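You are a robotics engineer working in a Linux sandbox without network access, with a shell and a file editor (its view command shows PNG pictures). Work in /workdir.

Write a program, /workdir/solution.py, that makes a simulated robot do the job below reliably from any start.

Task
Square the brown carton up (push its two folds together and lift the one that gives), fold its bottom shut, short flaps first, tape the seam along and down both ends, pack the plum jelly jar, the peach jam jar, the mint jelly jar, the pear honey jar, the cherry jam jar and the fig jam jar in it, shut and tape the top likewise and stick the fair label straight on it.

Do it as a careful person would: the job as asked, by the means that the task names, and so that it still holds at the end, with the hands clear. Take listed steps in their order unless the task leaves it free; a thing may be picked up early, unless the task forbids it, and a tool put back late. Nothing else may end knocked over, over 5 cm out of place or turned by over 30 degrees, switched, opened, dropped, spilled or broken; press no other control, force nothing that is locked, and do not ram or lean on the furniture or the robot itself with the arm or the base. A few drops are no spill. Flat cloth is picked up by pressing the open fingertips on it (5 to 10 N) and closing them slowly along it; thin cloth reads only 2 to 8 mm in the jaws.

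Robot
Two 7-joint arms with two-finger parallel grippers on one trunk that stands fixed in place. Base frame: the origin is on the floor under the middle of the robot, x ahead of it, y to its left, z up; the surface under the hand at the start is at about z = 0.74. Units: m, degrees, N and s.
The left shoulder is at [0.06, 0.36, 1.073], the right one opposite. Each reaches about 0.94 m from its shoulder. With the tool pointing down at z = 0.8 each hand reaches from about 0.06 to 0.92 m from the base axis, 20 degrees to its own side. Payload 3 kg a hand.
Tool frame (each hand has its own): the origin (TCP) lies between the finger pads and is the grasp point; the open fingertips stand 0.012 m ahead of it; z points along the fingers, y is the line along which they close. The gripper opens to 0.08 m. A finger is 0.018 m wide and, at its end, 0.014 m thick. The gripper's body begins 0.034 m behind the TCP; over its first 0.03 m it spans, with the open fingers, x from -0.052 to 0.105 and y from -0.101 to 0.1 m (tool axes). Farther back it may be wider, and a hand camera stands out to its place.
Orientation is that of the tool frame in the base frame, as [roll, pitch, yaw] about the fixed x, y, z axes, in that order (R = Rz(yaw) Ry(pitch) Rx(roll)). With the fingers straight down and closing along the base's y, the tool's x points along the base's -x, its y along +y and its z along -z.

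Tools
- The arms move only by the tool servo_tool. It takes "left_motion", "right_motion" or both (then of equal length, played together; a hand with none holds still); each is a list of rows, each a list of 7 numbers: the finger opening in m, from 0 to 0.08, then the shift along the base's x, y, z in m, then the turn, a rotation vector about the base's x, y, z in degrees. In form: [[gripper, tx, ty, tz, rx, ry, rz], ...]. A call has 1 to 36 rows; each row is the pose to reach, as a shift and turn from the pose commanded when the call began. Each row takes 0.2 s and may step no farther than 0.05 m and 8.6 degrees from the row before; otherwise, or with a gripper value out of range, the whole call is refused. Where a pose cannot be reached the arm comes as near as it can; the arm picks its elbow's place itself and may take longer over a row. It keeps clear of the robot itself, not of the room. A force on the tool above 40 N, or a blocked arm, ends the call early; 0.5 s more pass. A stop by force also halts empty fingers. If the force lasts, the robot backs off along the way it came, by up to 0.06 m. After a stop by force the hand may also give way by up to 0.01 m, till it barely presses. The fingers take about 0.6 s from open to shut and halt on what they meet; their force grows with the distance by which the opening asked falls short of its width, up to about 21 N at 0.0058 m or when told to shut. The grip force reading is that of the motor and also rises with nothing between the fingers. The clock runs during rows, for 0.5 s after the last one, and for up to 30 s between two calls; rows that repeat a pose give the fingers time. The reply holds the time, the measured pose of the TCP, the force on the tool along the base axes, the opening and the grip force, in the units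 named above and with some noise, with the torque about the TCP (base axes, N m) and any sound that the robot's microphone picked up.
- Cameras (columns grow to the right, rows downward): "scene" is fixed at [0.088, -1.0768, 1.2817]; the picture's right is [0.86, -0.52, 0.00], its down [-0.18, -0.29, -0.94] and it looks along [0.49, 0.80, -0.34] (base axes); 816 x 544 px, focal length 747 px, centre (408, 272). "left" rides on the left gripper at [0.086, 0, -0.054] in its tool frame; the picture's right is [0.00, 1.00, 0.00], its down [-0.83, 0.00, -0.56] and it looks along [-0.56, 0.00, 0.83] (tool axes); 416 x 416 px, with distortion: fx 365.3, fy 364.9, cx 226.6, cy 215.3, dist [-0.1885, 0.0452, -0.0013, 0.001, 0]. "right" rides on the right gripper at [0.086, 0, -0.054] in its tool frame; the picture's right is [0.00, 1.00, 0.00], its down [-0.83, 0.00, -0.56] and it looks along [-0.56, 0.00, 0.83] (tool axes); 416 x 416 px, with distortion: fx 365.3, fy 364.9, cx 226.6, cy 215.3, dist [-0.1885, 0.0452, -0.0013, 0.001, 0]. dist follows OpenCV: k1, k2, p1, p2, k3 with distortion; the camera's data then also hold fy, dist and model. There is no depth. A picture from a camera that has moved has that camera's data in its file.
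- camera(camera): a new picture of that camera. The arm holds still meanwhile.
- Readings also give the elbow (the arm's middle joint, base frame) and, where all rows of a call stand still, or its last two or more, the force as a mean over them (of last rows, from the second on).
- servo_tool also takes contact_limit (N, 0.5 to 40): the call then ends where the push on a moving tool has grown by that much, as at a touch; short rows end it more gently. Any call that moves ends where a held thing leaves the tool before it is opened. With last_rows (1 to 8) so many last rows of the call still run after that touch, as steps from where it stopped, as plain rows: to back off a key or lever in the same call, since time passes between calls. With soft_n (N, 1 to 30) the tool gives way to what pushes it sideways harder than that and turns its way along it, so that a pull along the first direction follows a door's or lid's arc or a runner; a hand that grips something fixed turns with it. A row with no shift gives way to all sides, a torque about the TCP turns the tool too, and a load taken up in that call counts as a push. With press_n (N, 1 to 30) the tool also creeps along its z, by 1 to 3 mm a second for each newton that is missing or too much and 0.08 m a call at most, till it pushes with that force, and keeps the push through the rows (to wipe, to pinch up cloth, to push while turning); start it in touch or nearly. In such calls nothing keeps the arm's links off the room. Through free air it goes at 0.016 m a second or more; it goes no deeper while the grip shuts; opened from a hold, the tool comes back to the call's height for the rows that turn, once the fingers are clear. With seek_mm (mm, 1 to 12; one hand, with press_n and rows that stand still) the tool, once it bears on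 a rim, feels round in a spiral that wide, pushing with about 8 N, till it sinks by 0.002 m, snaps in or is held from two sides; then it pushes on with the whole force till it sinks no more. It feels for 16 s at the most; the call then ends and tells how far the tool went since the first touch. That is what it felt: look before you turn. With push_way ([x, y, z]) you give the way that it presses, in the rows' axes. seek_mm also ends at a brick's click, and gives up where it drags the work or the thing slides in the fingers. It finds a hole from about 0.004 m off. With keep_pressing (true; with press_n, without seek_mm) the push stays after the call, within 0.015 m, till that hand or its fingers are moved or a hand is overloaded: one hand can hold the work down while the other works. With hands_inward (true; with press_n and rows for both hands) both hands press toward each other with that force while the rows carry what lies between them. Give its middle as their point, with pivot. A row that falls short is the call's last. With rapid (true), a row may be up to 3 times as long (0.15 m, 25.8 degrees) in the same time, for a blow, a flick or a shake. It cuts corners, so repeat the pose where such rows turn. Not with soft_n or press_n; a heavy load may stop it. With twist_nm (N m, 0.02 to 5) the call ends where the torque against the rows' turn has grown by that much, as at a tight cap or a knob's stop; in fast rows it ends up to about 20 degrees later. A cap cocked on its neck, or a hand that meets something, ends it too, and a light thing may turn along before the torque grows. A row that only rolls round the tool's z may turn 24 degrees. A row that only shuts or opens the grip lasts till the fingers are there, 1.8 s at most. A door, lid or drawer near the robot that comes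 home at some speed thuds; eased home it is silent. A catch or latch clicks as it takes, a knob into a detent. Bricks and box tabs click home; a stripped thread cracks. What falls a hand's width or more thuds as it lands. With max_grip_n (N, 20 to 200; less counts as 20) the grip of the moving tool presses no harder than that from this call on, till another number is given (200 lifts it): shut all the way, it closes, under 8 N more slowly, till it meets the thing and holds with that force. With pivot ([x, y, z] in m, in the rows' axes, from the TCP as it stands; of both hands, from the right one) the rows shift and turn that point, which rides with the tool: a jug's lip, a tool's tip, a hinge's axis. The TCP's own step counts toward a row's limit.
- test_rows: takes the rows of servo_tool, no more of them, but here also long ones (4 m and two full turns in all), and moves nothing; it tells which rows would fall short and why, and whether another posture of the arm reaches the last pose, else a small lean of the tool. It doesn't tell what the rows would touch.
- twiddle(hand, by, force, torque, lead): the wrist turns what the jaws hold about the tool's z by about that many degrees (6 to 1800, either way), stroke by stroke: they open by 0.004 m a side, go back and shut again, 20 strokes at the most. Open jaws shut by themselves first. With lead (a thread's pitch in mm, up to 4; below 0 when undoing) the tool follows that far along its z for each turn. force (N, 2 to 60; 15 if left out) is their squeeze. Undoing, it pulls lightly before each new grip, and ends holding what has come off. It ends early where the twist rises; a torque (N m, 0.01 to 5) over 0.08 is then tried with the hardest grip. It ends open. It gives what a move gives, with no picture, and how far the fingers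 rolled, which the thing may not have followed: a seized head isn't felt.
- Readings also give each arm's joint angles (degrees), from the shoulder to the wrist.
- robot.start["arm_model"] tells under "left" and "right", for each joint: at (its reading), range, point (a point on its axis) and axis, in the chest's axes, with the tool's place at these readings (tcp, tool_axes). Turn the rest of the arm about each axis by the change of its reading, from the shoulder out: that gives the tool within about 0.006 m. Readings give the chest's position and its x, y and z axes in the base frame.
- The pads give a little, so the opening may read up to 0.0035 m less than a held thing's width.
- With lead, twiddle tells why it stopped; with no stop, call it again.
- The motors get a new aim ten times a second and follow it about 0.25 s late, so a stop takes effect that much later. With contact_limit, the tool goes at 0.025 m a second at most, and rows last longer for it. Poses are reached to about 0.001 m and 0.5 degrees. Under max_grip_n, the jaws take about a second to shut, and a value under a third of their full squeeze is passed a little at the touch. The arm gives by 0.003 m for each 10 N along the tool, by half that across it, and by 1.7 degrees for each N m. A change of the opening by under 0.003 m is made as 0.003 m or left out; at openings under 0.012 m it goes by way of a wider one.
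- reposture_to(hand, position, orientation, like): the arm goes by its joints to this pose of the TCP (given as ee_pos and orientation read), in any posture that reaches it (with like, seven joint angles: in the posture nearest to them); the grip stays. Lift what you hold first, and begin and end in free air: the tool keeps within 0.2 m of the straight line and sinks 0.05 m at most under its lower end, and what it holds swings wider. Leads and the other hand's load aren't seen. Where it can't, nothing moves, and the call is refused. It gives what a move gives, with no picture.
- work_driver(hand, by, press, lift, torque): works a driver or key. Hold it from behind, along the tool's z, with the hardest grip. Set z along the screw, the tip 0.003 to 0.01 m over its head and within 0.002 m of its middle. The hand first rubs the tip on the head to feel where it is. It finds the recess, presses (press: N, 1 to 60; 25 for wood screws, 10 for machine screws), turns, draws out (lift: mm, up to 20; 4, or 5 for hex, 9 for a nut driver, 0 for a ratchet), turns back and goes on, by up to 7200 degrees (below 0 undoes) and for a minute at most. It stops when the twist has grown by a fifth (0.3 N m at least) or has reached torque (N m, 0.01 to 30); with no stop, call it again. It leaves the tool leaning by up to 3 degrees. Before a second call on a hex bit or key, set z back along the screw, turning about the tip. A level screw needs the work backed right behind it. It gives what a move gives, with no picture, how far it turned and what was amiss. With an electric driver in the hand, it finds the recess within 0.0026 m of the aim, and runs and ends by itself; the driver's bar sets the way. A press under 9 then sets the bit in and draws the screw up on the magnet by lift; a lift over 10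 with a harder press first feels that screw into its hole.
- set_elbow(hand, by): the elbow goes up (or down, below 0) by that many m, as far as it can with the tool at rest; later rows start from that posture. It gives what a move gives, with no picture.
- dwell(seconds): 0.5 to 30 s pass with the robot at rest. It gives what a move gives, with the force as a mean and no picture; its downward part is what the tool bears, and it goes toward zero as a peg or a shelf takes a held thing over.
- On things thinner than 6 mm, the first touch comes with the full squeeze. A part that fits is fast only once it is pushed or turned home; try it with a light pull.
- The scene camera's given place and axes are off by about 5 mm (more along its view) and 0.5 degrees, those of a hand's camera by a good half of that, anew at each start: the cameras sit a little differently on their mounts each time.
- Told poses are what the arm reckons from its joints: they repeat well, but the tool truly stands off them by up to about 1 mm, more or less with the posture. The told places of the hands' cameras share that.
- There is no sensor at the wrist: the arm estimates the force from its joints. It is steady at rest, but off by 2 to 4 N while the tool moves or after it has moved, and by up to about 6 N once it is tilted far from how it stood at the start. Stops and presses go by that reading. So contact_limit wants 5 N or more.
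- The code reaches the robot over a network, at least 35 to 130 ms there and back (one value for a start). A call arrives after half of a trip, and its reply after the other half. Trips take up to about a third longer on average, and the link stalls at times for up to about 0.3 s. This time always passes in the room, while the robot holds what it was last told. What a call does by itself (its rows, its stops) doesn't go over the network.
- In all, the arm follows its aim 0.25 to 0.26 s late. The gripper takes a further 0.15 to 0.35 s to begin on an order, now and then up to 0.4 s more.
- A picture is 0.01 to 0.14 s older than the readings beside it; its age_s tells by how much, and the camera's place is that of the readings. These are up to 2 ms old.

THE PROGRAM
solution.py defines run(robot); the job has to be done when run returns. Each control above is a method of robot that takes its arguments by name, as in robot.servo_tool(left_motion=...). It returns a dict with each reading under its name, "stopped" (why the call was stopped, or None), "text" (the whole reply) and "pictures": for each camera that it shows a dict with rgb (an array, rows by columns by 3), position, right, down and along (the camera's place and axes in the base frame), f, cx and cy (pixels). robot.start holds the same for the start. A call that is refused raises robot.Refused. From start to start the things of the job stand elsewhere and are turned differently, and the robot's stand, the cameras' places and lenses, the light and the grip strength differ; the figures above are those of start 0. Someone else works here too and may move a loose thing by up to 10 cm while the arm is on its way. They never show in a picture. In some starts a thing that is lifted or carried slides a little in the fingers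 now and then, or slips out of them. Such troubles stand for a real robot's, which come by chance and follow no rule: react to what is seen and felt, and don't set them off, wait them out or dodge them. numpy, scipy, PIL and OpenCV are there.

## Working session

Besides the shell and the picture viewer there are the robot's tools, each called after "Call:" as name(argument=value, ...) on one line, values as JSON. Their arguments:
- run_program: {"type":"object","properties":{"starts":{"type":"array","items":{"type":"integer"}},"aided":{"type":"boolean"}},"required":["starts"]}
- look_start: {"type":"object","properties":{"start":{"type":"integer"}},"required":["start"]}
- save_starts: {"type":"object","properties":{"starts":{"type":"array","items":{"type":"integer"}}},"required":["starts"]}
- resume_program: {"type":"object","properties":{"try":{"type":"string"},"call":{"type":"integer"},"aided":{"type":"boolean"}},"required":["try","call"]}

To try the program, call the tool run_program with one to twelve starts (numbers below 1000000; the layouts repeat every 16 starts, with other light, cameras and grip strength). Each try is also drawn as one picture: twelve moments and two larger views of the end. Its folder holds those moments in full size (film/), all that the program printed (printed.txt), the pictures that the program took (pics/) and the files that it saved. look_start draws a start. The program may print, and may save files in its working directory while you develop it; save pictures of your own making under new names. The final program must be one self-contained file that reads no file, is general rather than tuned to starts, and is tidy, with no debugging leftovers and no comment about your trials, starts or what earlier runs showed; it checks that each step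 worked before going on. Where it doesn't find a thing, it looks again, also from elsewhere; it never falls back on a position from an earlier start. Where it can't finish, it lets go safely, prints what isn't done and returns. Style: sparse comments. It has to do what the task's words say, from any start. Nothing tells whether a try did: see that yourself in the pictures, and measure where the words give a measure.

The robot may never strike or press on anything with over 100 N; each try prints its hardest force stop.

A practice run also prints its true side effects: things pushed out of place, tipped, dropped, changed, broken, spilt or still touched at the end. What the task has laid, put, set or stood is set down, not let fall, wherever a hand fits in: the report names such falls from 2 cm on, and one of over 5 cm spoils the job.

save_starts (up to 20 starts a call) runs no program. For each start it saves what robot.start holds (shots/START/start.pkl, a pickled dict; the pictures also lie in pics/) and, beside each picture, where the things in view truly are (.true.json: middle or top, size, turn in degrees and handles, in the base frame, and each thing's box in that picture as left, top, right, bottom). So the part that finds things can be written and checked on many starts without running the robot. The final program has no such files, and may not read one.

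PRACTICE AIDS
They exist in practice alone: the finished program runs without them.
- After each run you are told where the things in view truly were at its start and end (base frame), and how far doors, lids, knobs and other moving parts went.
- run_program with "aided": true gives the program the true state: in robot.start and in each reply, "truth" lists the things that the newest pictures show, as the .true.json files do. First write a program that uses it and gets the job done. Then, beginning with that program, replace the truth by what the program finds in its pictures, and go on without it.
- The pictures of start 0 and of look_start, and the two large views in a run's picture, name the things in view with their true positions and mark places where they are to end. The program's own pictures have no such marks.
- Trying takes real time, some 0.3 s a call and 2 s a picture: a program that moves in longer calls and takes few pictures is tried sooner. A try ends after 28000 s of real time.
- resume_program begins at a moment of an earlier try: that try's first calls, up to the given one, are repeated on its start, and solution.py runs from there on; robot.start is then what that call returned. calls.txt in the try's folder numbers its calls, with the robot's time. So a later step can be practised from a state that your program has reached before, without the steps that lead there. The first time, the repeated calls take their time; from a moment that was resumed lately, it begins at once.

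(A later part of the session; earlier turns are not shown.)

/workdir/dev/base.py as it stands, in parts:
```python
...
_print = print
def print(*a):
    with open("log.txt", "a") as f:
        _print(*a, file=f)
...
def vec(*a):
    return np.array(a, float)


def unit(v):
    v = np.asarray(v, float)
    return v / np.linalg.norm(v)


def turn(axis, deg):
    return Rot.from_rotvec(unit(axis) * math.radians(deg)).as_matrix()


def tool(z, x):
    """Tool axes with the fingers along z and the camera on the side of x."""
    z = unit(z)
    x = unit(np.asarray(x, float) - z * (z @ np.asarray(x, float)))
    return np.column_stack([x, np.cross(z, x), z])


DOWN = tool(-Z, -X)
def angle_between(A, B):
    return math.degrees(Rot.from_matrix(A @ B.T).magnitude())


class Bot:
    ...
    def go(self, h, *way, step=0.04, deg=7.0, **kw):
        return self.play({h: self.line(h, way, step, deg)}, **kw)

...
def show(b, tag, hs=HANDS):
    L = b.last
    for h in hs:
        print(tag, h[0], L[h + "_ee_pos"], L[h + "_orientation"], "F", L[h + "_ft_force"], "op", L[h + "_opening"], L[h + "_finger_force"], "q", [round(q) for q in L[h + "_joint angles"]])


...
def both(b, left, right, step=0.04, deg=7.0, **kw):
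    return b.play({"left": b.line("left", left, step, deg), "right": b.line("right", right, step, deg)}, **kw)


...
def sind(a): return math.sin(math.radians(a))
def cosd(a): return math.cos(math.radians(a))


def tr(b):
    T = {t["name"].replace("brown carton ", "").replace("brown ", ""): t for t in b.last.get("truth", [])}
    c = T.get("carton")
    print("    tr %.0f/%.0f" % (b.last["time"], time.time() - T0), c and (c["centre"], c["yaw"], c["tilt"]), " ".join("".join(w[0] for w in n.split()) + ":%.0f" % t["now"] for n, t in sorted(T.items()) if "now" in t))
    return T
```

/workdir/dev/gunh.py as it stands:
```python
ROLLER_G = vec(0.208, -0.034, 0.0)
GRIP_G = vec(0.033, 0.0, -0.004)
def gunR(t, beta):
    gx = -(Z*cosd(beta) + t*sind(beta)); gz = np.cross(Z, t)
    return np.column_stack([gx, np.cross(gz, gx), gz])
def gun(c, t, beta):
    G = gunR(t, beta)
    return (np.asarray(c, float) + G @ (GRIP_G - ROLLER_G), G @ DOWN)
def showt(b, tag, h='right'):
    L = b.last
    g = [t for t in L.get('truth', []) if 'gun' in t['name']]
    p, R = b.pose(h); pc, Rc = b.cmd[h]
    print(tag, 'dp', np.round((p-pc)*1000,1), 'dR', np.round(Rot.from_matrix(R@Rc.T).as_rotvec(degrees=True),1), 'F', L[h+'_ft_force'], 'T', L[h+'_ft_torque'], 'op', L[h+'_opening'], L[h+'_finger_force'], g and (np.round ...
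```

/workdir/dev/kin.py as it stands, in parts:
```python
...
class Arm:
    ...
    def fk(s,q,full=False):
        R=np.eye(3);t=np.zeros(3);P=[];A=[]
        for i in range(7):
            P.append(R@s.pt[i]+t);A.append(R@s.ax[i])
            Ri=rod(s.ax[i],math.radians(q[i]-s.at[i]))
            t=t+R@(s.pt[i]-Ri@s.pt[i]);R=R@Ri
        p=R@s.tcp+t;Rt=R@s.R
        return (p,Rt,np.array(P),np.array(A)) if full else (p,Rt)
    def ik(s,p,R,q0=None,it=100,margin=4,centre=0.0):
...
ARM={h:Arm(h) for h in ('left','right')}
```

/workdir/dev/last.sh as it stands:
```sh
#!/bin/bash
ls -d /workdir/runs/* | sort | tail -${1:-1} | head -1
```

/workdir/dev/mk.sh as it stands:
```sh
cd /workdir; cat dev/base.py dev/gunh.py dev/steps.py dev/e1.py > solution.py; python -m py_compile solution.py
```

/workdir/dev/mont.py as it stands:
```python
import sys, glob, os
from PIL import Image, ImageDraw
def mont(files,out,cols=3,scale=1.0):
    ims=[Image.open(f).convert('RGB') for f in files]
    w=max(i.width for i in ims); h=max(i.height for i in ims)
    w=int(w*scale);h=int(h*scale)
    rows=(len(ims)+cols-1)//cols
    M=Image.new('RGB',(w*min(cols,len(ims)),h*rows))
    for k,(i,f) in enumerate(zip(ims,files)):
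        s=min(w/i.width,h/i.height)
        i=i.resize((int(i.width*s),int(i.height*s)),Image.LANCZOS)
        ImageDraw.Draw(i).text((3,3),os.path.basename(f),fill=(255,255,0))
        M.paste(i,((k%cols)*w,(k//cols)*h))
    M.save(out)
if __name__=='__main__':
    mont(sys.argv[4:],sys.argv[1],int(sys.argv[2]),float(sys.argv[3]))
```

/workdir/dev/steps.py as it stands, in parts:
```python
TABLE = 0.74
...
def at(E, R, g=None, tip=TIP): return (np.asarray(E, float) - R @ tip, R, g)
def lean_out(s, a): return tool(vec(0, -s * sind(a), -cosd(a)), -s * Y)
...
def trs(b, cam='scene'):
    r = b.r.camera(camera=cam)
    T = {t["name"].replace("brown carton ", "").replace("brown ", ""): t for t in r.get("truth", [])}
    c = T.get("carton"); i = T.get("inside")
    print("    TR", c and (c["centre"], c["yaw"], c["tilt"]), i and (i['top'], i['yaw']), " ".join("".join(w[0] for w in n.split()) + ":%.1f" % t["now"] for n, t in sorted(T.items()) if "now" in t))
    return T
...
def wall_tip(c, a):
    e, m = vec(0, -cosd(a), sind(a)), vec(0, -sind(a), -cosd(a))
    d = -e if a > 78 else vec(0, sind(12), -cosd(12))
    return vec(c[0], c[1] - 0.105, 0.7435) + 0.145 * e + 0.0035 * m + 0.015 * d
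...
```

```bash
cd /workdir; d=$(dev/last.sh); grep -v " l \[" $d/log.txt | cut -c1-150 | sed 's/op 0.*//' ; grep " l \[" $d/log.txt | sed -n '1p;6p;11p' | cut -c1-170; python dev/mont.py v/m.png 3 0.62 $(ls $d/pics/*.png | tail -5) $d/film/08*
```

```text
o35 r [0.7019, -0.2521, 0.8209] [179.7, -12.1, 90.2] F [0.9, -6.5, 0.2] 
    tr 81/142 None bbf:0 btf:0 bw:148 fbf:-0 lbf:0 rbf:0 rtf:-0 rw:32
o50 r [0.7007, -0.2238, 0.8477] [179.9, -12.2, 90.2] F [1.1, -2.6, -0.8] 
    tr 82/145 None bbf:0 btf:0 bw:131 fbf:-0 lbf:0 rbf:-0 rtf:-0 rw:49
o65 r [0.701, -0.1929, 0.8691] [179.8, -12.2, 90.2] F [-0.1, -3.8, -2.1] 
    tr 84/148 None bbf:0 btf:0 bw:116 fbf:-0 lbf:0 rbf:-0 rtf:-0 rw:64
o80 r [0.7011, -0.157, 0.8809] [179.8, -12.1, 90.2] F [1.0, -2.4, -0.5] 
    tr 85/150 None bbf:0 btf:0 bw:101 fbf:-0 lbf:0 rbf:-0 rtf:-0 rw:79
o90 r [0.7011, -0.135, 0.884] [179.8, -12.1, 90.2] F [-0.3, -3.2, -1.8] 
    tr 86/153 None bbf:0 btf:0 bw:91 fbf:-0 lbf:0 rbf:-0 rtf:-0 rw:89
    tr 90/161 None bbf:0 bw:148 fbf:-0 lbf:0 lw:32 rbf:-0 rtf:-0 rw:32
    TR ([0.701, -0.013, 0.742], -90.0, 0) ([0.661, -0.013, 0.816], -90.0) bbf:0.0 btf:0.0 bw:147.9 fbf:-0.0 lbf:0.0 lw:32.1 rbf:-0.0 rw:32.1
o47 r [0.7008, -0.2295, 0.8427] [179.8, -12.2, 90.2] F [1.2, -1.5, -0.7] 
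    tr 92/166 ([0.701, -0.013, 0.742], -90.0, 0) bbf:0 btf:0 bw:134 fbf:-0 lbf:0 lw:46 rbf:-0 rw:46
o62 r [0.701, -0.1992, 0.8655] [179.8, -12.2, 90.2] F [0.9, -2.6, -1.5] 
    tr 93/169 ([0.701, -0.013, 0.742], -90.0, 0) bbf:0 btf:0 bw:119 fbf:-0 lbf:0 lw:61 rbf:-0 rw:61
o77 r [0.7013, -0.1645, 0.8793] [179.8, -12.2, 90.2] F [-0.4, -3.0, -0.2] 
    tr 95/172 ([0.701, -0.013, 0.742], -90.0, 0) bbf:0 btf:0 bw:104 fbf:-0 lbf:0 lw:76 rbf:-0 rw:76
o92 r [0.7012, -0.1302, 0.8841] [179.8, -12.1, 90.2] F [0.1, -2.3, -0.1] 
    tr 96/175 ([0.701, -0.013, 0.742], -90.0, 0) bbf:0 btf:0 bw:89 fbf:-0 lbf:0 lw:91 rbf:-0 rw:91
o107 r [0.7009, -0.0965, 0.879] [179.8, -12.2, 90.2] F [-0.5, -2.7, -0.4] 
    tr 97/178 ([0.701, -0.013, 0.742], -90.0, 0) bbf:0 btf:0 bw:74 fbf:-0 ftf:0 lbf:0 rbf:-0 rw:106
o120 r [0.7006, -0.0691, 0.8683] [179.9, -12.2, 90.2] F [0.4, -2.9, 0.1] 
    tr 98/180 ([0.701, -0.013, 0.742], -90.0, 0) bbf:0 btf:0 bw:61 fbf:-0 ftf:0 lbf:0 rbf:-0 rw:119
    tr 102/188 ([0.701, -0.013, 0.742], -90.0, 0) bbf:0 btf:0 bw:123 fbf:-0 lbf:0 lw:57 rbf:-0 rw:57
    TR ([0.701, -0.013, 0.742], -90.0, 0) None bbf:0.0 btf:0.0 bw:123.2 fbf:-0.0 lbf:0.0 lw:56.8 rbf:-0.0 rtf:-0.0 rw:56.8
o71 r [0.7011, -0.1778, 0.8746] [179.9, -12.2, 90.2] F [0.1, -1.4, -0.6] 
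    tr 105/195 ([0.701, -0.013, 0.742], -90.0, 0) bbf:0 btf:0 bw:110 fbf:-0 lbf:0 rbf:-0 rtf:-0 rw:70
o86 r [0.7014, -0.1438, 0.883] [179.8, -12.1, 90.1] F [-0.1, -3.2, -0.8] 
    tr 107/198 ([0.701, -0.013, 0.742], -90.0, 0) bbf:0 btf:0 bw:95 fbf:-0 lbf:0 rbf:-0 rtf:-0 rw:85
o101 r [0.7011, -0.1096, 0.8812] [179.8, -12.2, 90.2] F [1.0, -2.1, -0.8] 
    tr 108/201 ([0.701, -0.013, 0.742], -90.0, 0) bbf:0 btf:0 bw:80 fbf:-0 lbf:0 rbf:-0 rtf:-0 rw:100
o120 r [0.7013, -0.0687, 0.8679] [179.8, -12.2, 90.2] F [0.5, -1.7, 0.8] 
    tr 109/204 ([0.701, -0.013, 0.742], -90.0, 0) bbf:0 btf:0 bw:61 fbf:-0 ftf:0 rbf:-0 rtf:-0 rw:119
held r [0.7018, -0.0687, 0.8679] [179.8, -12.2, 90.2] F [0.1, -1.5, 0.1] 
    tr 118/223 ([0.701, -0.013, 0.742], -90.0, 0) bbf:0 bw:110 fbf:-0 lbf:0 lw:70 rbf:-0 rtf:-0 rw:70
    TR ([0.701, -0.013, 0.742], -90.0, 0) ([0.661, -0.013, 0.816], -90.0) bbf:0.0 bw:110.5 fbf:-0.0 lbf:0.0 lw:69.5 rbf:-0.0 rtf:-0.0 rw:69.5
press l [0.5839, -0.0471, 0.7573] [-179.9, 58.5, 179.9] F [0.2, 0.7, 19.3] op 0.0699 0.0 q [-16, 81, 63, 114, -152, 80, 118]
o90 l [0.5839, -0.047, 0.7573] [-179.9, 58.5, 179.9] F [0.1, 0.8, 19.8] op 0.0699 0.1 q [-16, 81, 63, 114, -152, 80, 118]
o107 l [0.5835, -0.047, 0.7573] [180.0, 58.5, 179.9] F [-0.3, 1.2, 19.8] op 0.0699 0.0 q [-16, 81, 63, 114, -151, 80, 118]
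```

View /workdir/v/m.png

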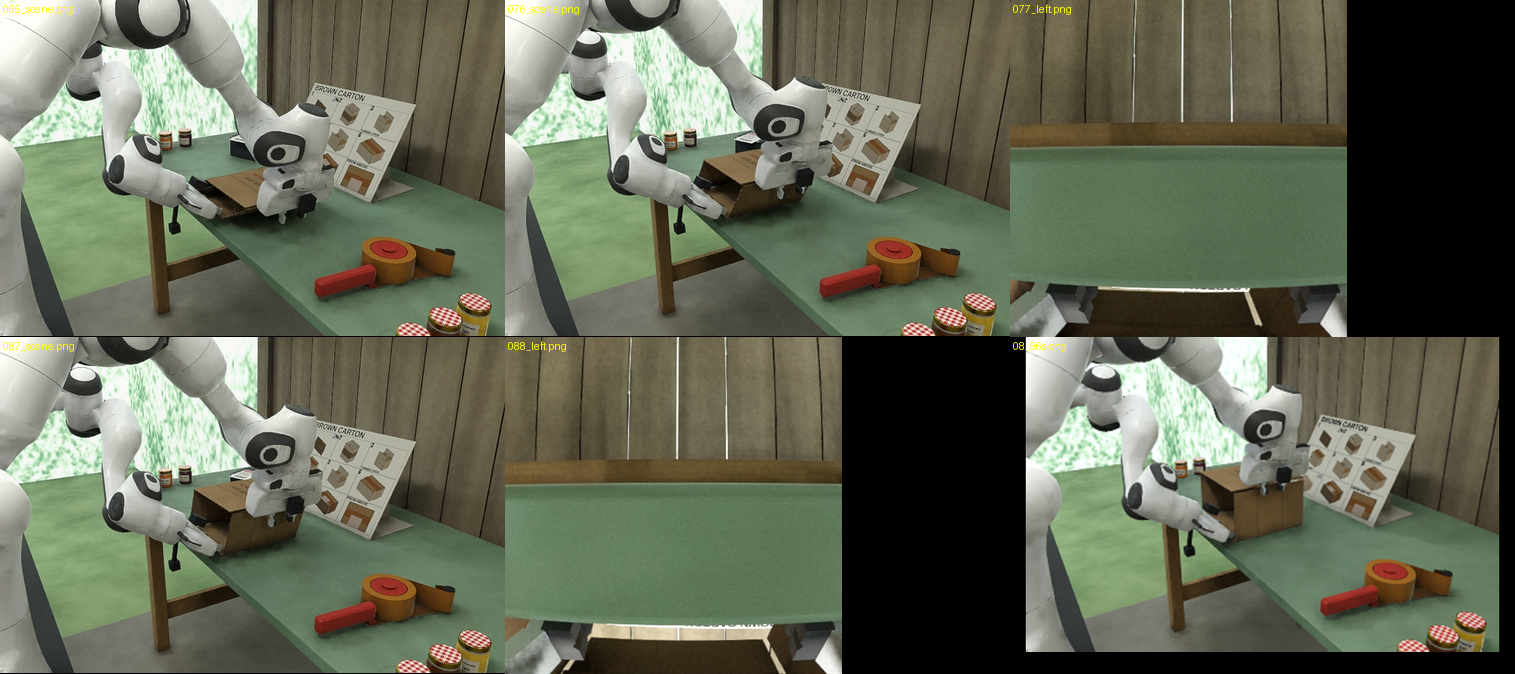

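```bash
cd /workdir; d=$(dev/last.sh); tail -4 $d/calls.txt
cat > dev/e1.py <<'EOF'
def run(robot):
    b = Bot(robot)
    c=[0.701, -0.013]; RR=lean_out(-1,12)
    b.last=robot.dwell(seconds=8); tr(b); a0=69
    for a1,hold in ((120,15),(140,0.5),(140,5)):
        b.go('right', *[at(wall_tip(c, k), RR) for k in np.arange(a0,a1+1,10)],at(wall_tip(c, a1), RR)); show(b,'top'); tr(b)
        b.last=robot.dwell(seconds=hold)
        b.go('right', *[at(wall_tip(c, k), RR) for k in np.arange(a1,64,-10)]); T=trs(b)
    b.last=robot.dwell(seconds=10); trs(b)
EOF
dev/mk.sh
```

```text
66 114.7 s dwell
67 118.1 s servo_tool
68 118.2 s camera
69 118.4 s camera
```

Call:
resume_program(try="016_start0", call=67, aided=true)

```text
start 0: the program ran to its end; ended at 174 s after 15 calls; force stops 1, the hardest at 40 N; side effects: fair carton front bottom is still touched; picture: runs/017_start0/film.png
truly, at the start (base frame, m): brown carton middle [0.719, 0.002, 0.742], turned -93.0 degrees; plum jelly jar middle [0.672, 0.185, 0.772], turned -42.0 degrees; brown carton inside top [0.679, 0.004, 0.816], turned -93.0 degrees; peach jam jar middle [0.768, 0.168, 0.772], turned -33.0 degrees; mint jelly jar middle [0.875, 0.124, 0.772], turned -79.0 degrees; pear honey jar middle [0.666, -0.368, 0.772], turned -82.0 degrees; cherry jam jar middle [0.765, -0.307, 0.772], turned -82.0 degrees; fig jam jar middle [0.758, -0.384, 0.772], turned -98.0 degrees; fair label middle [0.89, 0.277, 0.815], turned -66.0 degrees; brown carton right bottom flap middle [0.632, -0.171, 0.744], turned to -0.0 degrees (shut 90.0, open 0.0); brown carton back bottom flap middle [0.63, -0.139, 0.751], turned to 0.0 degrees (shut 90.0, open 0.0); brown carton left bottom flap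 middle [0.642, 0.039, 0.748], turned to 0.0 degrees (shut 90.0, open 0.0); brown carton right wall middle [0.711, -0.175, 0.744], turned to 2.0 degrees (shut 90.0, open 0.0); brown carton left wall middle [0.72, 0.035, 0.748], turned to 2.0 degrees (shut 90.0, open 0.0); brown carton back wall middle [0.712, -0.142, 0.751], turned to 178.0 degrees (shut 90.0, open 0.0); label feeder middle [0.92, 0.29, 0.777], turned -66.0 degrees
truly, at the end (base frame, m): brown carton middle [0.703, -0.003, 0.742], turned -88.0 degrees; plum jelly jar middle [0.76, 0.519, 0.772], turned -42.0 degrees; peach jam jar middle [0.681, 0.52, 0.772], turned -33.0 degrees; pear honey jar middle [0.746, -0.72, 0.772], turned -82.0 degrees; cherry jam jar middle [0.596, -0.72, 0.772], turned -83.0 degrees; fig jam jar middle [0.67, -0.72, 0.772], turned -158.0 degrees; brown carton front bottom flap middle [0.621, -0.006, 0.742], turned to -0.0 degrees (shut 90.0, open 0.0); brown carton right wall middle [0.707, -0.107, 0.816], turned to 91.8 degrees (shut 90.0, open 0.0); brown carton right bottom flap middle [0.629, -0.111, 0.816], turned to -1.4 degrees (shut 90.0, open 0.0); brown carton right top flap middle [0.786, -0.104, 0.816], turned to -0.0 degrees (shut 90.0, open 0.0); brown carton back bottom flap middle [0.62, -0.001, 0.89], turned to 0.0 degrees (shut 90.0, open 0.0); brown carton left bottom flap middle [0.62, 0.103, 0.816], turned to 0.0 degrees (shut 90.0, open 0.0); brown carton back wall middle [0.703, 0.002, 0.89], turned to 88.2 degrees (shut 90.0, open 0.0); brown carton left wall middle [0.698, 0.107, 0.816], turned to 91.8 degrees (shut 90.0, open 0.0); brown carton back top flap middle [0.785, 0.006, 0.89], turned to 0.0 degrees (shut 90.0, open 0.0); brown carton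 front top flap middle [0.786, 0.001, 0.742], turned to 0.0 degrees (shut 90.0, open 0.0)
truly, parts that move: brown carton right bottom flap turns from 90 (shut) to 0 (open) degrees: -0 at the start, -1.7 to -0 on the way, -1.4 at the end; brown carton back bottom flap turns from 90 (shut) to 0 (open) degrees: 0 at the start, 0 to 0 on the way, 0 at the end; brown carton left bottom flap turns from 90 (shut) to 0 (open) degrees: 0 at the start, 0 to 0 on the way, 0 at the end; brown carton right wall turns from 90 (shut) to 0 (open) degrees: 2 at the start, 2 to 135 on the way, 91.8 at the end; brown carton left wall turns from 90 (shut) to 0 (open) degrees: 2 at the start, 2 to 135 on the way, 91.8 at the end; brown carton back wall turns from 90 (shut) to 0 (open) degrees: 178 at the start, 45 to 178 on the way, 88.2 at the end; brown carton right top flap turns from 90 (shut) to 0 (open) degrees: -0 at the start, -0 to -0 on the way, -0 at the end; brown carton back top flap turns from 90 (shut) to 0 (open) degrees: 0 at the start, 0 to 0 on the way, 0 at the end
```

```bash
cd /workdir; d=$(dev/last.sh); cut -c1-150 $d/log.txt| sed 's/op 0.*//'; tail -14 $d/calls.txt
```

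```text
    tr 127/112 ([0.701, -0.013, 0.742], -90.0, 0) bbf:0 bw:110 fbf:-0 lbf:0 rbf:-0 rtf:-0 rw:70
top l [0.5838, -0.0471, 0.7572] [-180.0, 58.5, 179.9] F [-0.5, 0.9, 18.7] 
top r [0.7006, -0.0685, 0.8672] [-179.9, -11.8, 90.0] F [0.3, -1.3, 0.6] 
    tr 130/118 ([0.701, -0.013, 0.742], -90.0, 0) bbf:0 btf:0 bw:60 fbf:-0 rbf:-0 rtf:-0 rw:120
    TR ([0.701, -0.013, 0.742], -90.0, 0) ([0.661, -0.013, 0.816], -90.0) bbf:0.0 btf:0.0 bw:108.7 fbf:-0.0 lbf:0.0 rbf:-0.0 rtf:-0.0 rw:71.4
   TEXT stopped in row 9 (right hand): the force on the tool passed its limit at 40 N (the readings are from after the stop); the commanded pose is no
top l [0.5842, -0.0472, 0.7576] [180.0, 58.6, 179.8] F [-0.8, 1.2, 2.7] 
top r [0.7009, -0.0403, 0.8465] [-179.6, -11.7, 90.0] F [0.1, -0.8, 2.5] 
    tr 150/162 ([0.701, -0.012, 0.742], -89.0, 0) bbf:0 btf:0 bw:45 fbf:-0 lw:135 rbf:-0 rtf:-0 rw:135
    TR ([0.702, -0.007, 0.742], -88.0, 0) None bbf:0.0 btf:0.0 bw:94.8 fbf:-0.0 ftf:0.0 lbf:0.0 lw:85.2 rbf:-1.3 rtf:-0.0 rw:85.2
top l [0.5837, -0.0472, 0.7576] [-180.0, 58.6, 179.8] F [-0.6, 0.6, 1.9] 
top r [0.7022, -0.0332, 0.8447] [-179.9, -12.3, 90.2] F [-0.5, -5.6, 8.2] 
    tr 155/174 ([0.703, -0.003, 0.742], -88.0, 0) bbf:0 btf:0 bw:45 fbf:-0 ftf:0 lbf:0 lw:135 rbf:-2 rtf:-0 rw:135
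    TR ([0.703, -0.003, 0.742], -88.0, 0) None bbf:0.0 btf:0.0 bw:88.1 fbf:-0.0 ftf:0.0 lbf:0.0 lw:91.9 rbf:-1.4 rtf:-0.0 rw:91.9
    TR ([0.703, -0.003, 0.742], -88.0, 0) None bbf:0.0 btf:0.0 bw:88.2 fbf:-0.0 ftf:0.0 lbf:0.0 lw:91.8 rbf:-1.4 rtf:-0.0 rw:91.8
69 129.5 s servo_tool
70 145.1 s dwell
71 147.0 s servo_tool
72 147.1 s camera
73 149.6 s servo_tool
74 150.7 s dwell
75 152.9 s servo_tool
76 153.0 s camera
77 155.4 s servo_tool
78 161.1 s dwell
79 163.3 s servo_tool
80 163.4 s camera
81 174.1 s dwell
82 174.2 s camera
```

```bash
cd /workdir
cat > dev/feas.py <<'EOF'
import sys; sys.path.insert(0,'/workdir/dev')
exec(open('/workdir/dev/base.py').read().replace('def print(*a)','def print_(*a)')); exec(open('/workdir/dev/gunh.py').read())
from kin import *
def margin(A,q):
    m=np.minimum(q-A.rng[:,0],A.rng[:,1]-q); m[3]=min(q[3]-25,A.rng[3,1]-q[3]); return m
def improve(A,q,p,R,n=12):
    for _ in range(n):
        pp,RR,P,Ax=A.fk(q,True); J=np.vstack([np.cross(Ax,pp-P).T,Ax.T]); v=np.linalg.svd(J)[2][-1]
        def cost(q): return np.sum(np.exp(-margin(A,q)/12))
        c=min((0,4,-4),key=lambda s:cost(q+s*v))
        if c==0: break
        q2,e=A.ik(p,R,q+c*v,margin=0)
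        if e>5e-4: break
        q=q2
    return q
def track(h,poses,q=None):
    A=ARM[h]; worst=(999,); qs=[]
    if q is None: q=A.at.copy()
    p0,R0=A.fk(q)
    for k,w in enumerate(poses):
        p,R=w[:2]; n=max(1,int(angle_between(R,R0)/15),int(np.linalg.norm(p-p0)/0.08)); rv=Rot.from_matrix(R@R0.T).as_rotvec()
        for i in range(1,n+1):
            pi,Ri=p0+(p-p0)*i/n,Rot.from_rotvec(rv*i/n).as_matrix()@R0
            q,e=A.ik(pi,Ri,q,margin=0); q=improve(A,q,pi,Ri,30 if i==n else 3) if e<5e-4 else q
        m=margin(A,q); s=m.min() if e<5e-4 else -1000*e
        if s<worst[0]: worst=(round(s),int(m.argmin())+1,k)
        qs.append(q.round()); p0,R0=p,R
    return worst,qs
EOF
cat > /tmp/k.py <<'EOF'
exec(open('/workdir/dev/feas.py').read())
for top in (0.905,0.838):
  for cx,cy in ((0.66,-0.05),(0.70,-0.05),(0.70,-0.15),(0.68,0.05)):
    row=[]
    for yaw in (0,15,30,45,60,75,90):
        t=turn(Z,yaw)@Y; c=vec(cx,cy,top)
        path=[gun(c-0.122*t-0.04*Z,t,-20),gun(c-0.12*t+0.012*Z,t,-10),gun(c+0.012*Z,t,10),gun(c+0.12*t+0.012*Z,t,50),gun(c+0.122*t-0.07*Z,t,58),gun(c+0.13*t-0.07*Z,t,35)]
        row.append(track('right',path)[0])
    print(top,cx,cy,row)
EOF
python /tmp/k.py
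```

```text
0.905 0.66 -0.05 [(2, 5, 0), (-34, 2, 1), (-35, 2, 4), (-26, 2, 3), (7, 5, 3), (24, 4, 3), (-12, 4, 0)]
0.905 0.7 -0.05 [(1, 5, 0), (-34, 2, 1), (-37, 2, 4), (-28, 5, 3), (11, 5, 3), (9, 4, 0), (-41, 4, 0)]
0.905 0.7 -0.15 [(-23, 5, 1), (-34, 2, 1), (-26, 2, 3), (-8, 5, 3), (25, 5, 3), (14, 4, 0), (-34, 4, 0)]
0.905 0.68 0.05 [(4, 4, 4), (-18, 5, 0), (-22, 2, 4), (-26, 2, 3), (-2, 5, 3), (11, 4, 0), (-44, 4, 0)]
0.838 0.66 -0.05 [(6, 5, 1), (-15, 2, 1), (-19, 5, 2), (-6, 2, 3), (10, 5, 3), (29, 4, 3), (-17, 2, 0)]
0.838 0.7 -0.05 [(5, 5, 1), (-16, 2, 1), (-11, 2, 3), (-7, 2, 3), (14, 5, 3), (-3, 2, 0), (-46, 2, 0)]
0.838 0.7 -0.15 [(-15, 5, 1), (-18, 5, 2), (-8, 2, 3), (2, 5, 3), (27, 5, 3), (-1, 4, 0), (-39, 2, 0)]
0.838 0.68 0.05 [(-9, 5, 4), (-9, 5, 1), (-19, 2, 2), (-9, 2, 3), (3, 5, 3), (-2, 5, 0), (-49, 2, 0)]
```

```bash
cd /workdir; cat >> dev/steps.py <<'EOF'
INNER = vec(-0.009, 0, 0.012)
def squeezer(c, u, s, psi, half, g=0.06, phi=40):
    f = np.cross(u, Z); n = s * u
    d = -Z * cosd(psi) + f * sind(psi)
    R = tool(cosd(phi) * d - sind(phi) * n, cosd(phi) * n + sind(phi) * d)
    return at(c + n * half, R, g, INNER)
def roll(b, c0, u0, h0, c1, u1, grip, psi0=58, half=0.1085, squeeze=0.004, lift=0.13, watch=True):
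    """c0: middle of the box, grip: offset (forward, up) of the contact from it."""
    def pose(s, c, u, k, h):
        f = np.cross(u, Z); o = turn(u, 90 * k) @ (grip[0] * f + grip[1] * Z)
        return squeezer(c + o, u, s, psi0 - 90 * k, h)
    def run(steps, **kw): return both(b, [pose(1, *a) for a in steps], [pose(-1, *a) for a in steps], **kw)
    run([(c0 + 0.08 * Z, u0, 0, half + 0.04), (c0, u0, 0, half + 0.015)]); show(b, 'near')
    run([(c0, u0, 0, half - squeeze)], step=0.006); show(b, 'squeeze')
    if watch: trs(b)
    top = vec(c0[0], c0[1], TABLE + lift)
    end = vec(c1[0], c1[1], TABLE + lift)
    run([(top, u0, 0, half - squeeze)] + [(top + (end - top) * k, unit(u0 + (u1 - u0) * k), k, half - squeeze) for k in np.linspace(0, 1, 16)[1:]], step=0.02); show(b, 'rolled')
    if watch: trs(b)
    run([(c1, u1, 1, half - squeeze)], step=0.008); show(b, 'down')
    run([(c1, u1, 1, half + 0.02)], step=0.008)
    run([(c1 + 0.1 * Z, u1, 0.65, half + 0.06)])
EOF
cat > dev/e1.py <<'EOF'
def run(robot):
    b = Bot(robot) if 'left_ee_pos' in robot.start else None
    p,R=b.pose('left'); q,S=b.pose('right')
    both(b,[(p+vec(-0.03,0,0.01),),(p+vec(-0.08,0.1,0.1),),(vec(0.55,0.22,0.95),turn(Y,-30)@DOWN)],[(q+vec(0,-0.03,0.06),),(vec(0.60,-0.28,0.97),turn(Y,-30)@DOWN)]); show(b,'back')
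    u=turn(Z,2)@Y
    roll(b,vec(0.703,-0.0005,0.816),u,0,vec(0.66,-0.08,0.74+0.074+0.0455),Y,(0,0.02),lift=0.15)
    trs(b)
EOF
dev/mk.sh
cat > /tmp/k.py <<'EOF'
exec(open('/workdir/dev/feas.py').read()); exec(open('/workdir/dev/steps.py').read())
for psi0 in (50,58,65):
  for s,h in ((1,'left'),(-1,'right')):
    path=[squeezer(vec(0.70,0,0.836),Y,s,psi0,0.108)]+[squeezer(vec(0.70-0.03*k,-0.08*k,0.90),Y,s,psi0-90*k,0.108) for k in (0,0.33,0.66,1)]+[squeezer(vec(0.68,-0.08,0.86),Y,s,psi0-90,0.108)]
    w,qs=track(h,path); print(psi0,h,w,qs[0],qs[-1])
EOF
python /tmp/k.py
```

```text
50 left (8, 6, 0) [ -37.   70.   56.  120.  -11.  -25. -122.] [  8.  57.  10.  69.  41.  82. -75.]
50 right (8, 6, 0) [ -37.   70.   56.  120.  -10.  -25. -122.] [ -4.  52.   9.  76.  35.  89. -84.]
58 left (2, 6, 0) [ -39.   77.   59.  120.  -13.  -31. -132.] [ 12.  51.   5.  76.  45.  75. -83.]
58 right (2, 6, 0) [ -39.   77.   59.  120.  -12.  -31. -133.] [ -1.  47.   5.  84.  39.  81. -92.]
65 left (-5, 2, 0) [ -52.   99.   72.  100. -164.    8.   -9.] [ 12.  47.   7.  83.  44.  67. -88.]
65 right (-1, 6, 1) [ -46.   95.   71.  120.   -0.  -33. -167.] [ -2.  43.   7.  90.  39.  73. -97.]
```

```bash
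cd /workdir; sed -i 's/psi0=58/psi0=50/' dev/steps.py; dev/mk.sh
```

```text
(no output)
```

Call:
resume_program(try="017_start0", call=79, aided=true)

```text
start 0: the program ran to its end; ended at 184 s after 10 calls; force stops 1, the hardest at 40 N; side effects: none; picture: runs/018_start0/film.png
truly, at the start (base frame, m): brown carton middle [0.719, 0.002, 0.742], turned -93.0 degrees; plum jelly jar middle [0.672, 0.185, 0.772], turned -42.0 degrees; brown carton inside top [0.679, 0.004, 0.816], turned -93.0 degrees; peach jam jar middle [0.768, 0.168, 0.772], turned -33.0 degrees; mint jelly jar middle [0.875, 0.124, 0.772], turned -79.0 degrees; pear honey jar middle [0.666, -0.368, 0.772], turned -82.0 degrees; cherry jam jar middle [0.765, -0.307, 0.772], turned -82.0 degrees; fig jam jar middle [0.758, -0.384, 0.772], turned -98.0 degrees; fair label middle [0.89, 0.277, 0.815], turned -66.0 degrees; brown carton right bottom flap middle [0.632, -0.171, 0.744], turned to -0.0 degrees (shut 90.0, open 0.0); brown carton back bottom flap middle [0.63, -0.139, 0.751], turned to 0.0 degrees (shut 90.0, open 0.0); brown carton left bottom flap middle [0.642, 0.039, 0.748], turned to 0.0 degrees (shut 90.0, open 0.0); brown carton right wall middle [0.711, -0.175, 0.744], turned to 2.0 degrees (shut 90.0, open 0.0); brown carton left wall middle [0.72, 0.035, 0.748], turned to 2.0 degrees (shut 90.0, open 0.0); brown carton back wall middle [0.712, -0.142, 0.751], turned to 178.0 degrees (shut 90.0, open 0.0); label feeder middle [0.92, 0.29, 0.777], turned -66.0 degrees
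truly, at the end (base frame, m): brown carton middle [0.657, 0.035, 0.742], turned -86.0 degrees; plum jelly jar middle [0.76, 0.519, 0.772], turned -42.0 degrees; peach jam jar middle [0.681, 0.52, 0.772], turned -33.0 degrees; mint jelly jar middle [0.601, 0.52, 0.772], turned -79.0 degrees; pear honey jar middle [0.746, -0.72, 0.772], turned -82.0 degrees; cherry jam jar middle [0.596, -0.72, 0.772], turned -83.0 degrees; fig jam jar middle [0.67, -0.72, 0.772], turned -158.0 degrees; fair label middle [0.89, 0.277, 0.815], turned -66.0 degrees; brown carton left wall middle [0.653, 0.102, 0.806], turned to 57.0 degrees (shut 90.0, open 0.0); brown carton left top flap middle [0.731, 0.106, 0.805], turned to 1.3 degrees (shut 90.0, open 0.0); brown carton back wall middle [0.662, -0.044, 0.867], turned to 123.0 degrees (shut 90.0, open 0.0); brown carton back top flap middle [0.745, -0.038, 0.867], turned to 0.0 degrees (shut 90.0, open 0.0); brown carton back bottom flap middle [0.58, -0.049, 0.867], turned to 0.1 degrees (shut 90.0, open 0.0); brown carton right wall middle [0.667, -0.111, 0.804], turned to 57.0 degrees (shut 90.0, open 0.0); brown carton right top flap middle [0.745, -0.106, 0.803], turned to -0.0 degrees (shut 90.0, open 0.0); brown carton right bottom flap middle [0.588, -0.117, 0.803], turned to -1.3 degrees (shut 90.0, open 0.0)
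truly, parts that move: brown carton right bottom flap turns from 90 (shut) to 0 (open) degrees: -0 at the start, -1.7 to -0 on the way, -1.3 at the end; brown carton back bottom flap turns from 90 (shut) to 0 (open) degrees: 0 at the start, 0 to 0.1 on the way, 0.1 at the end; brown carton left bottom flap turns from 90 (shut) to 0 (open) degrees: 0 at the start, 0 to 0 on the way, 0 at the end; brown carton right wall turns from 90 (shut) to 0 (open) degrees: 2 at the start, 2 to 135 on the way, 57 at the end; brown carton left wall turns from 90 (shut) to 0 (open) degrees: 2 at the start, 2 to 135 on the way, 57 at the end; brown carton back wall turns from 90 (shut) to 0 (open) degrees: 178 at the start, 45 to 178 on the way, 123 at the end; brown carton front bottom flap turns from 90 (shut) to 0 (open) degrees: -0 at the start, -0 to 1.3 on the way, 1.2 at the end; brown carton right top flap turns from 90 (shut) to 0 (open) degrees: -0 at the start, -0 to -0 on the way, -0 at the end
```

```bash
cd /workdir; d=$(dev/last.sh); cut -c1-190 $d/log.txt| sed 's/op 0.* q/q/'; tail -14 $d/calls.txt | cut -c1-30 | tr '\n' ';'; python dev/mont.py v/m.png 3 0.6 $(ls $d/pics/*.png | tail -3)
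```

```text
back l [0.5514, 0.2207, 0.9496] [180.0, 29.9, 179.9] F [0.8, 1.6, 1.6] q [-76, 71, 95, 144, -105, 68, 77]
back r [0.5998, -0.2794, 0.9699] [179.6, 30.5, 179.9] F [0.9, -0.2, -1.0] q [18, 2, -14, 145, -29, 3, 34]
near l [0.696, 0.1376, 0.8379] [122.8, 24.2, 59.5] F [0.9, 1.6, 0.9] q [-48, 83, 64, 100, -147, 5, 1]
near r [0.7057, -0.1385, 0.8388] [-122.5, 24.8, -54.9] F [0.2, -3.2, 0.7] q [-27, 61, 36, 110, -56, -28, -68]
squeeze l [0.6979, 0.123, 0.8377] [122.9, 24.1, 59.7] F [-0.4, 8.5, 0.7] q [-46, 83, 64, 100, -147, 7, 1]
squeeze r [0.705, -0.1237, 0.8384] [-122.7, 24.6, -55.2] F [0.0, -10.1, -0.4] q [-24, 60, 34, 110, -53, -29, -69]
    TR None ([0.663, -0.002, 0.816], -88.0) bbf:0.0 btf:0.0 bw:90.1 ftf:0.0 lbf:0.0 ltf:0.0 lw:89.9 rbf:-1.4 rtf:-0.0 rw:89.9
rolled l [0.683, 0.0405, 0.8926] [-132.5, 29.4, 118.5] F [0.5, 5.0, 2.5] q [-26, 84, 76, 71, -25, 78, -43]
rolled r [0.6823, -0.1994, 0.8928] [132.2, 29.5, -118.7] F [1.1, -3.0, 0.0] q [-40, 75, 68, 78, -16, 84, -54]
    TR ([0.659, 0.003, 0.742], -86.0, 0) None bbf:0.1 btf:0.0 bw:126.8 fbf:1.3 ftf:1.1 ltf:1.1 rbf:-1.3 rtf:-0.0 rw:53.2
down l [0.6834, 0.0407, 0.862] [-132.5, 29.4, 118.4] F [-0.5, 3.9, 3.1] q [-24, 84, 71, 70, -22, 76, -47]
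down r [0.6819, -0.1993, 0.862] [132.2, 29.4, -118.6] F [0.7, -4.2, 0.1] q [-40, 78, 68, 77, -18, 83, -55]
    TR ([0.657, 0.035, 0.742], -86.0, 0) None bbf:0.1 btf:0.0 bw:123.0 fbf:1.2 ftf:0.6 ltf:1.3 lw:57.0 rbf:-1.3 rtf:-0.0 rw:57.0
76 153.0 s camera;77 155.4 s servo_tool;78 161.1 s dwell;79 163.3 s servo_tool;80 167.9 s servo_tool;81 172.5 s servo_tool;82 173.9 s servo_tool;83 174.2 s camera;84 179.2 s servo_tool;85 179.3 s camera;86 180.8 s servo_tool;87 182.2 s servo_tool;88 184.0 s servo_tool;89 184.1 s camera;
```

View /workdir/v/m.png

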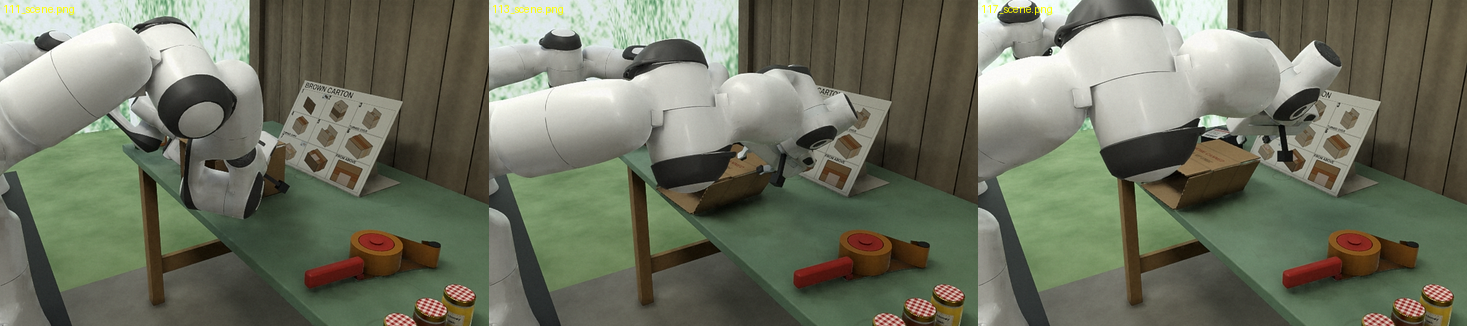

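```bash
cd /workdir
cat > /tmp/k.py <<'EOF'
exec(open('/workdir/dev/feas.py').read())
def gun2(c,t,beta,gam):
    G=gunR(t,beta); return (np.asarray(c,float)+G@(GRIP_G-ROLLER_G), G@turn(Y,-gam)@DOWN)
seeds=[np.array(q,float) for q in ([-30,45,10,95,70,100,10],[60,45,-50,115,-150,50,20],[-10,35,10,100,130,55,30],[20,30,-30,120,-90,10,0])]
A=ARM['right']
for gam in (0,10):
 for top in (0.905,0.838):
  for cx,cy in ((0.66,-0.05),(0.67,-0.15)):
    row=[]
    for yaw in (-30,-15,0,50,60,70,80,90):
        t=turn(Z,yaw)@Y; c=vec(cx,cy,top)
        path=[gun2(*a,gam) for a in ((c-0.122*t-0.04*Z,t,-10),(c-0.12*t+0.012*Z,t,0),(c+0.012*Z,t,10),(c+0.12*t+0.012*Z,t,50),(c+0.122*t-0.07*Z,t,55),(c+0.13*t-0.07*Z,t,35))]
        best=(-999,)
        for s in (seeds[1:2] if yaw<30 else [seeds[0],seeds[2]]):
            q,e=A.ik(*path[0],s,margin=0)
            w=track('right',path,q)[0]
            if w[0]>best[0]: best=w
        row.append(best)
    print(gam,top,cx,cy,row)
EOF
python /tmp/k.py
```

```text
0 0.905 0.66 -0.05 [(-24, 2, 4), (31, 4, 4), (5, 5, 0), (-28, 5, 3), (7, 5, 3), (26, 5, 3), (23, 4, 3), (18, 4, 0)]
0 0.905 0.67 -0.15 [(24, 2, 4), (13, 5, 0), (-27, 1, 4), (2, 5, 3), (21, 5, 3), (18, 4, 3), (18, 4, 4), (17, 4, 0)]
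0 0.838 0.66 -0.05 [(-33, 2, 4), (24, 4, 4), (10, 5, 0), (-4, 5, 3), (10, 5, 3), (29, 5, 3), (27, 4, 3), (12, 4, 0)]
0 0.838 0.67 -0.15 [(23, 4, 4), (20, 5, 0), (-8, 5, 1), (7, 5, 3), (24, 5, 3), (23, 4, 3), (20, 4, 3), (10, 4, 0)]
10 0.905 0.66 -0.05 [(-41, 4, 4), (18, 2, 4), (3, 5, 0), (-36, 2, 4), (-22, 3, 4), (11, 5, 4), (21, 4, 4), (14, 4, 0)]
10 0.905 0.67 -0.15 [(16, 4, 4), (13, 5, 0), (-11, 5, 0), (-31, 3, 4), (7, 5, 4), (18, 4, 3), (16, 4, 3), (13, 4, 0)]
10 0.838 0.66 -0.05 [(-48, 2, 4), (-1, 4, 4), (1, 5, 0), (-54, 2, 4), (-12, 5, 3), (13, 5, 3), (22, 4, 3), (10, 4, 0)]
10 0.838 0.67 -0.15 [(-2, 2, 4), (12, 5, 0), (-38, 5, 0), (-24, 5, 3), (7, 5, 3), (17, 4, 3), (16, 4, 3), (8, 4, 0)]
```

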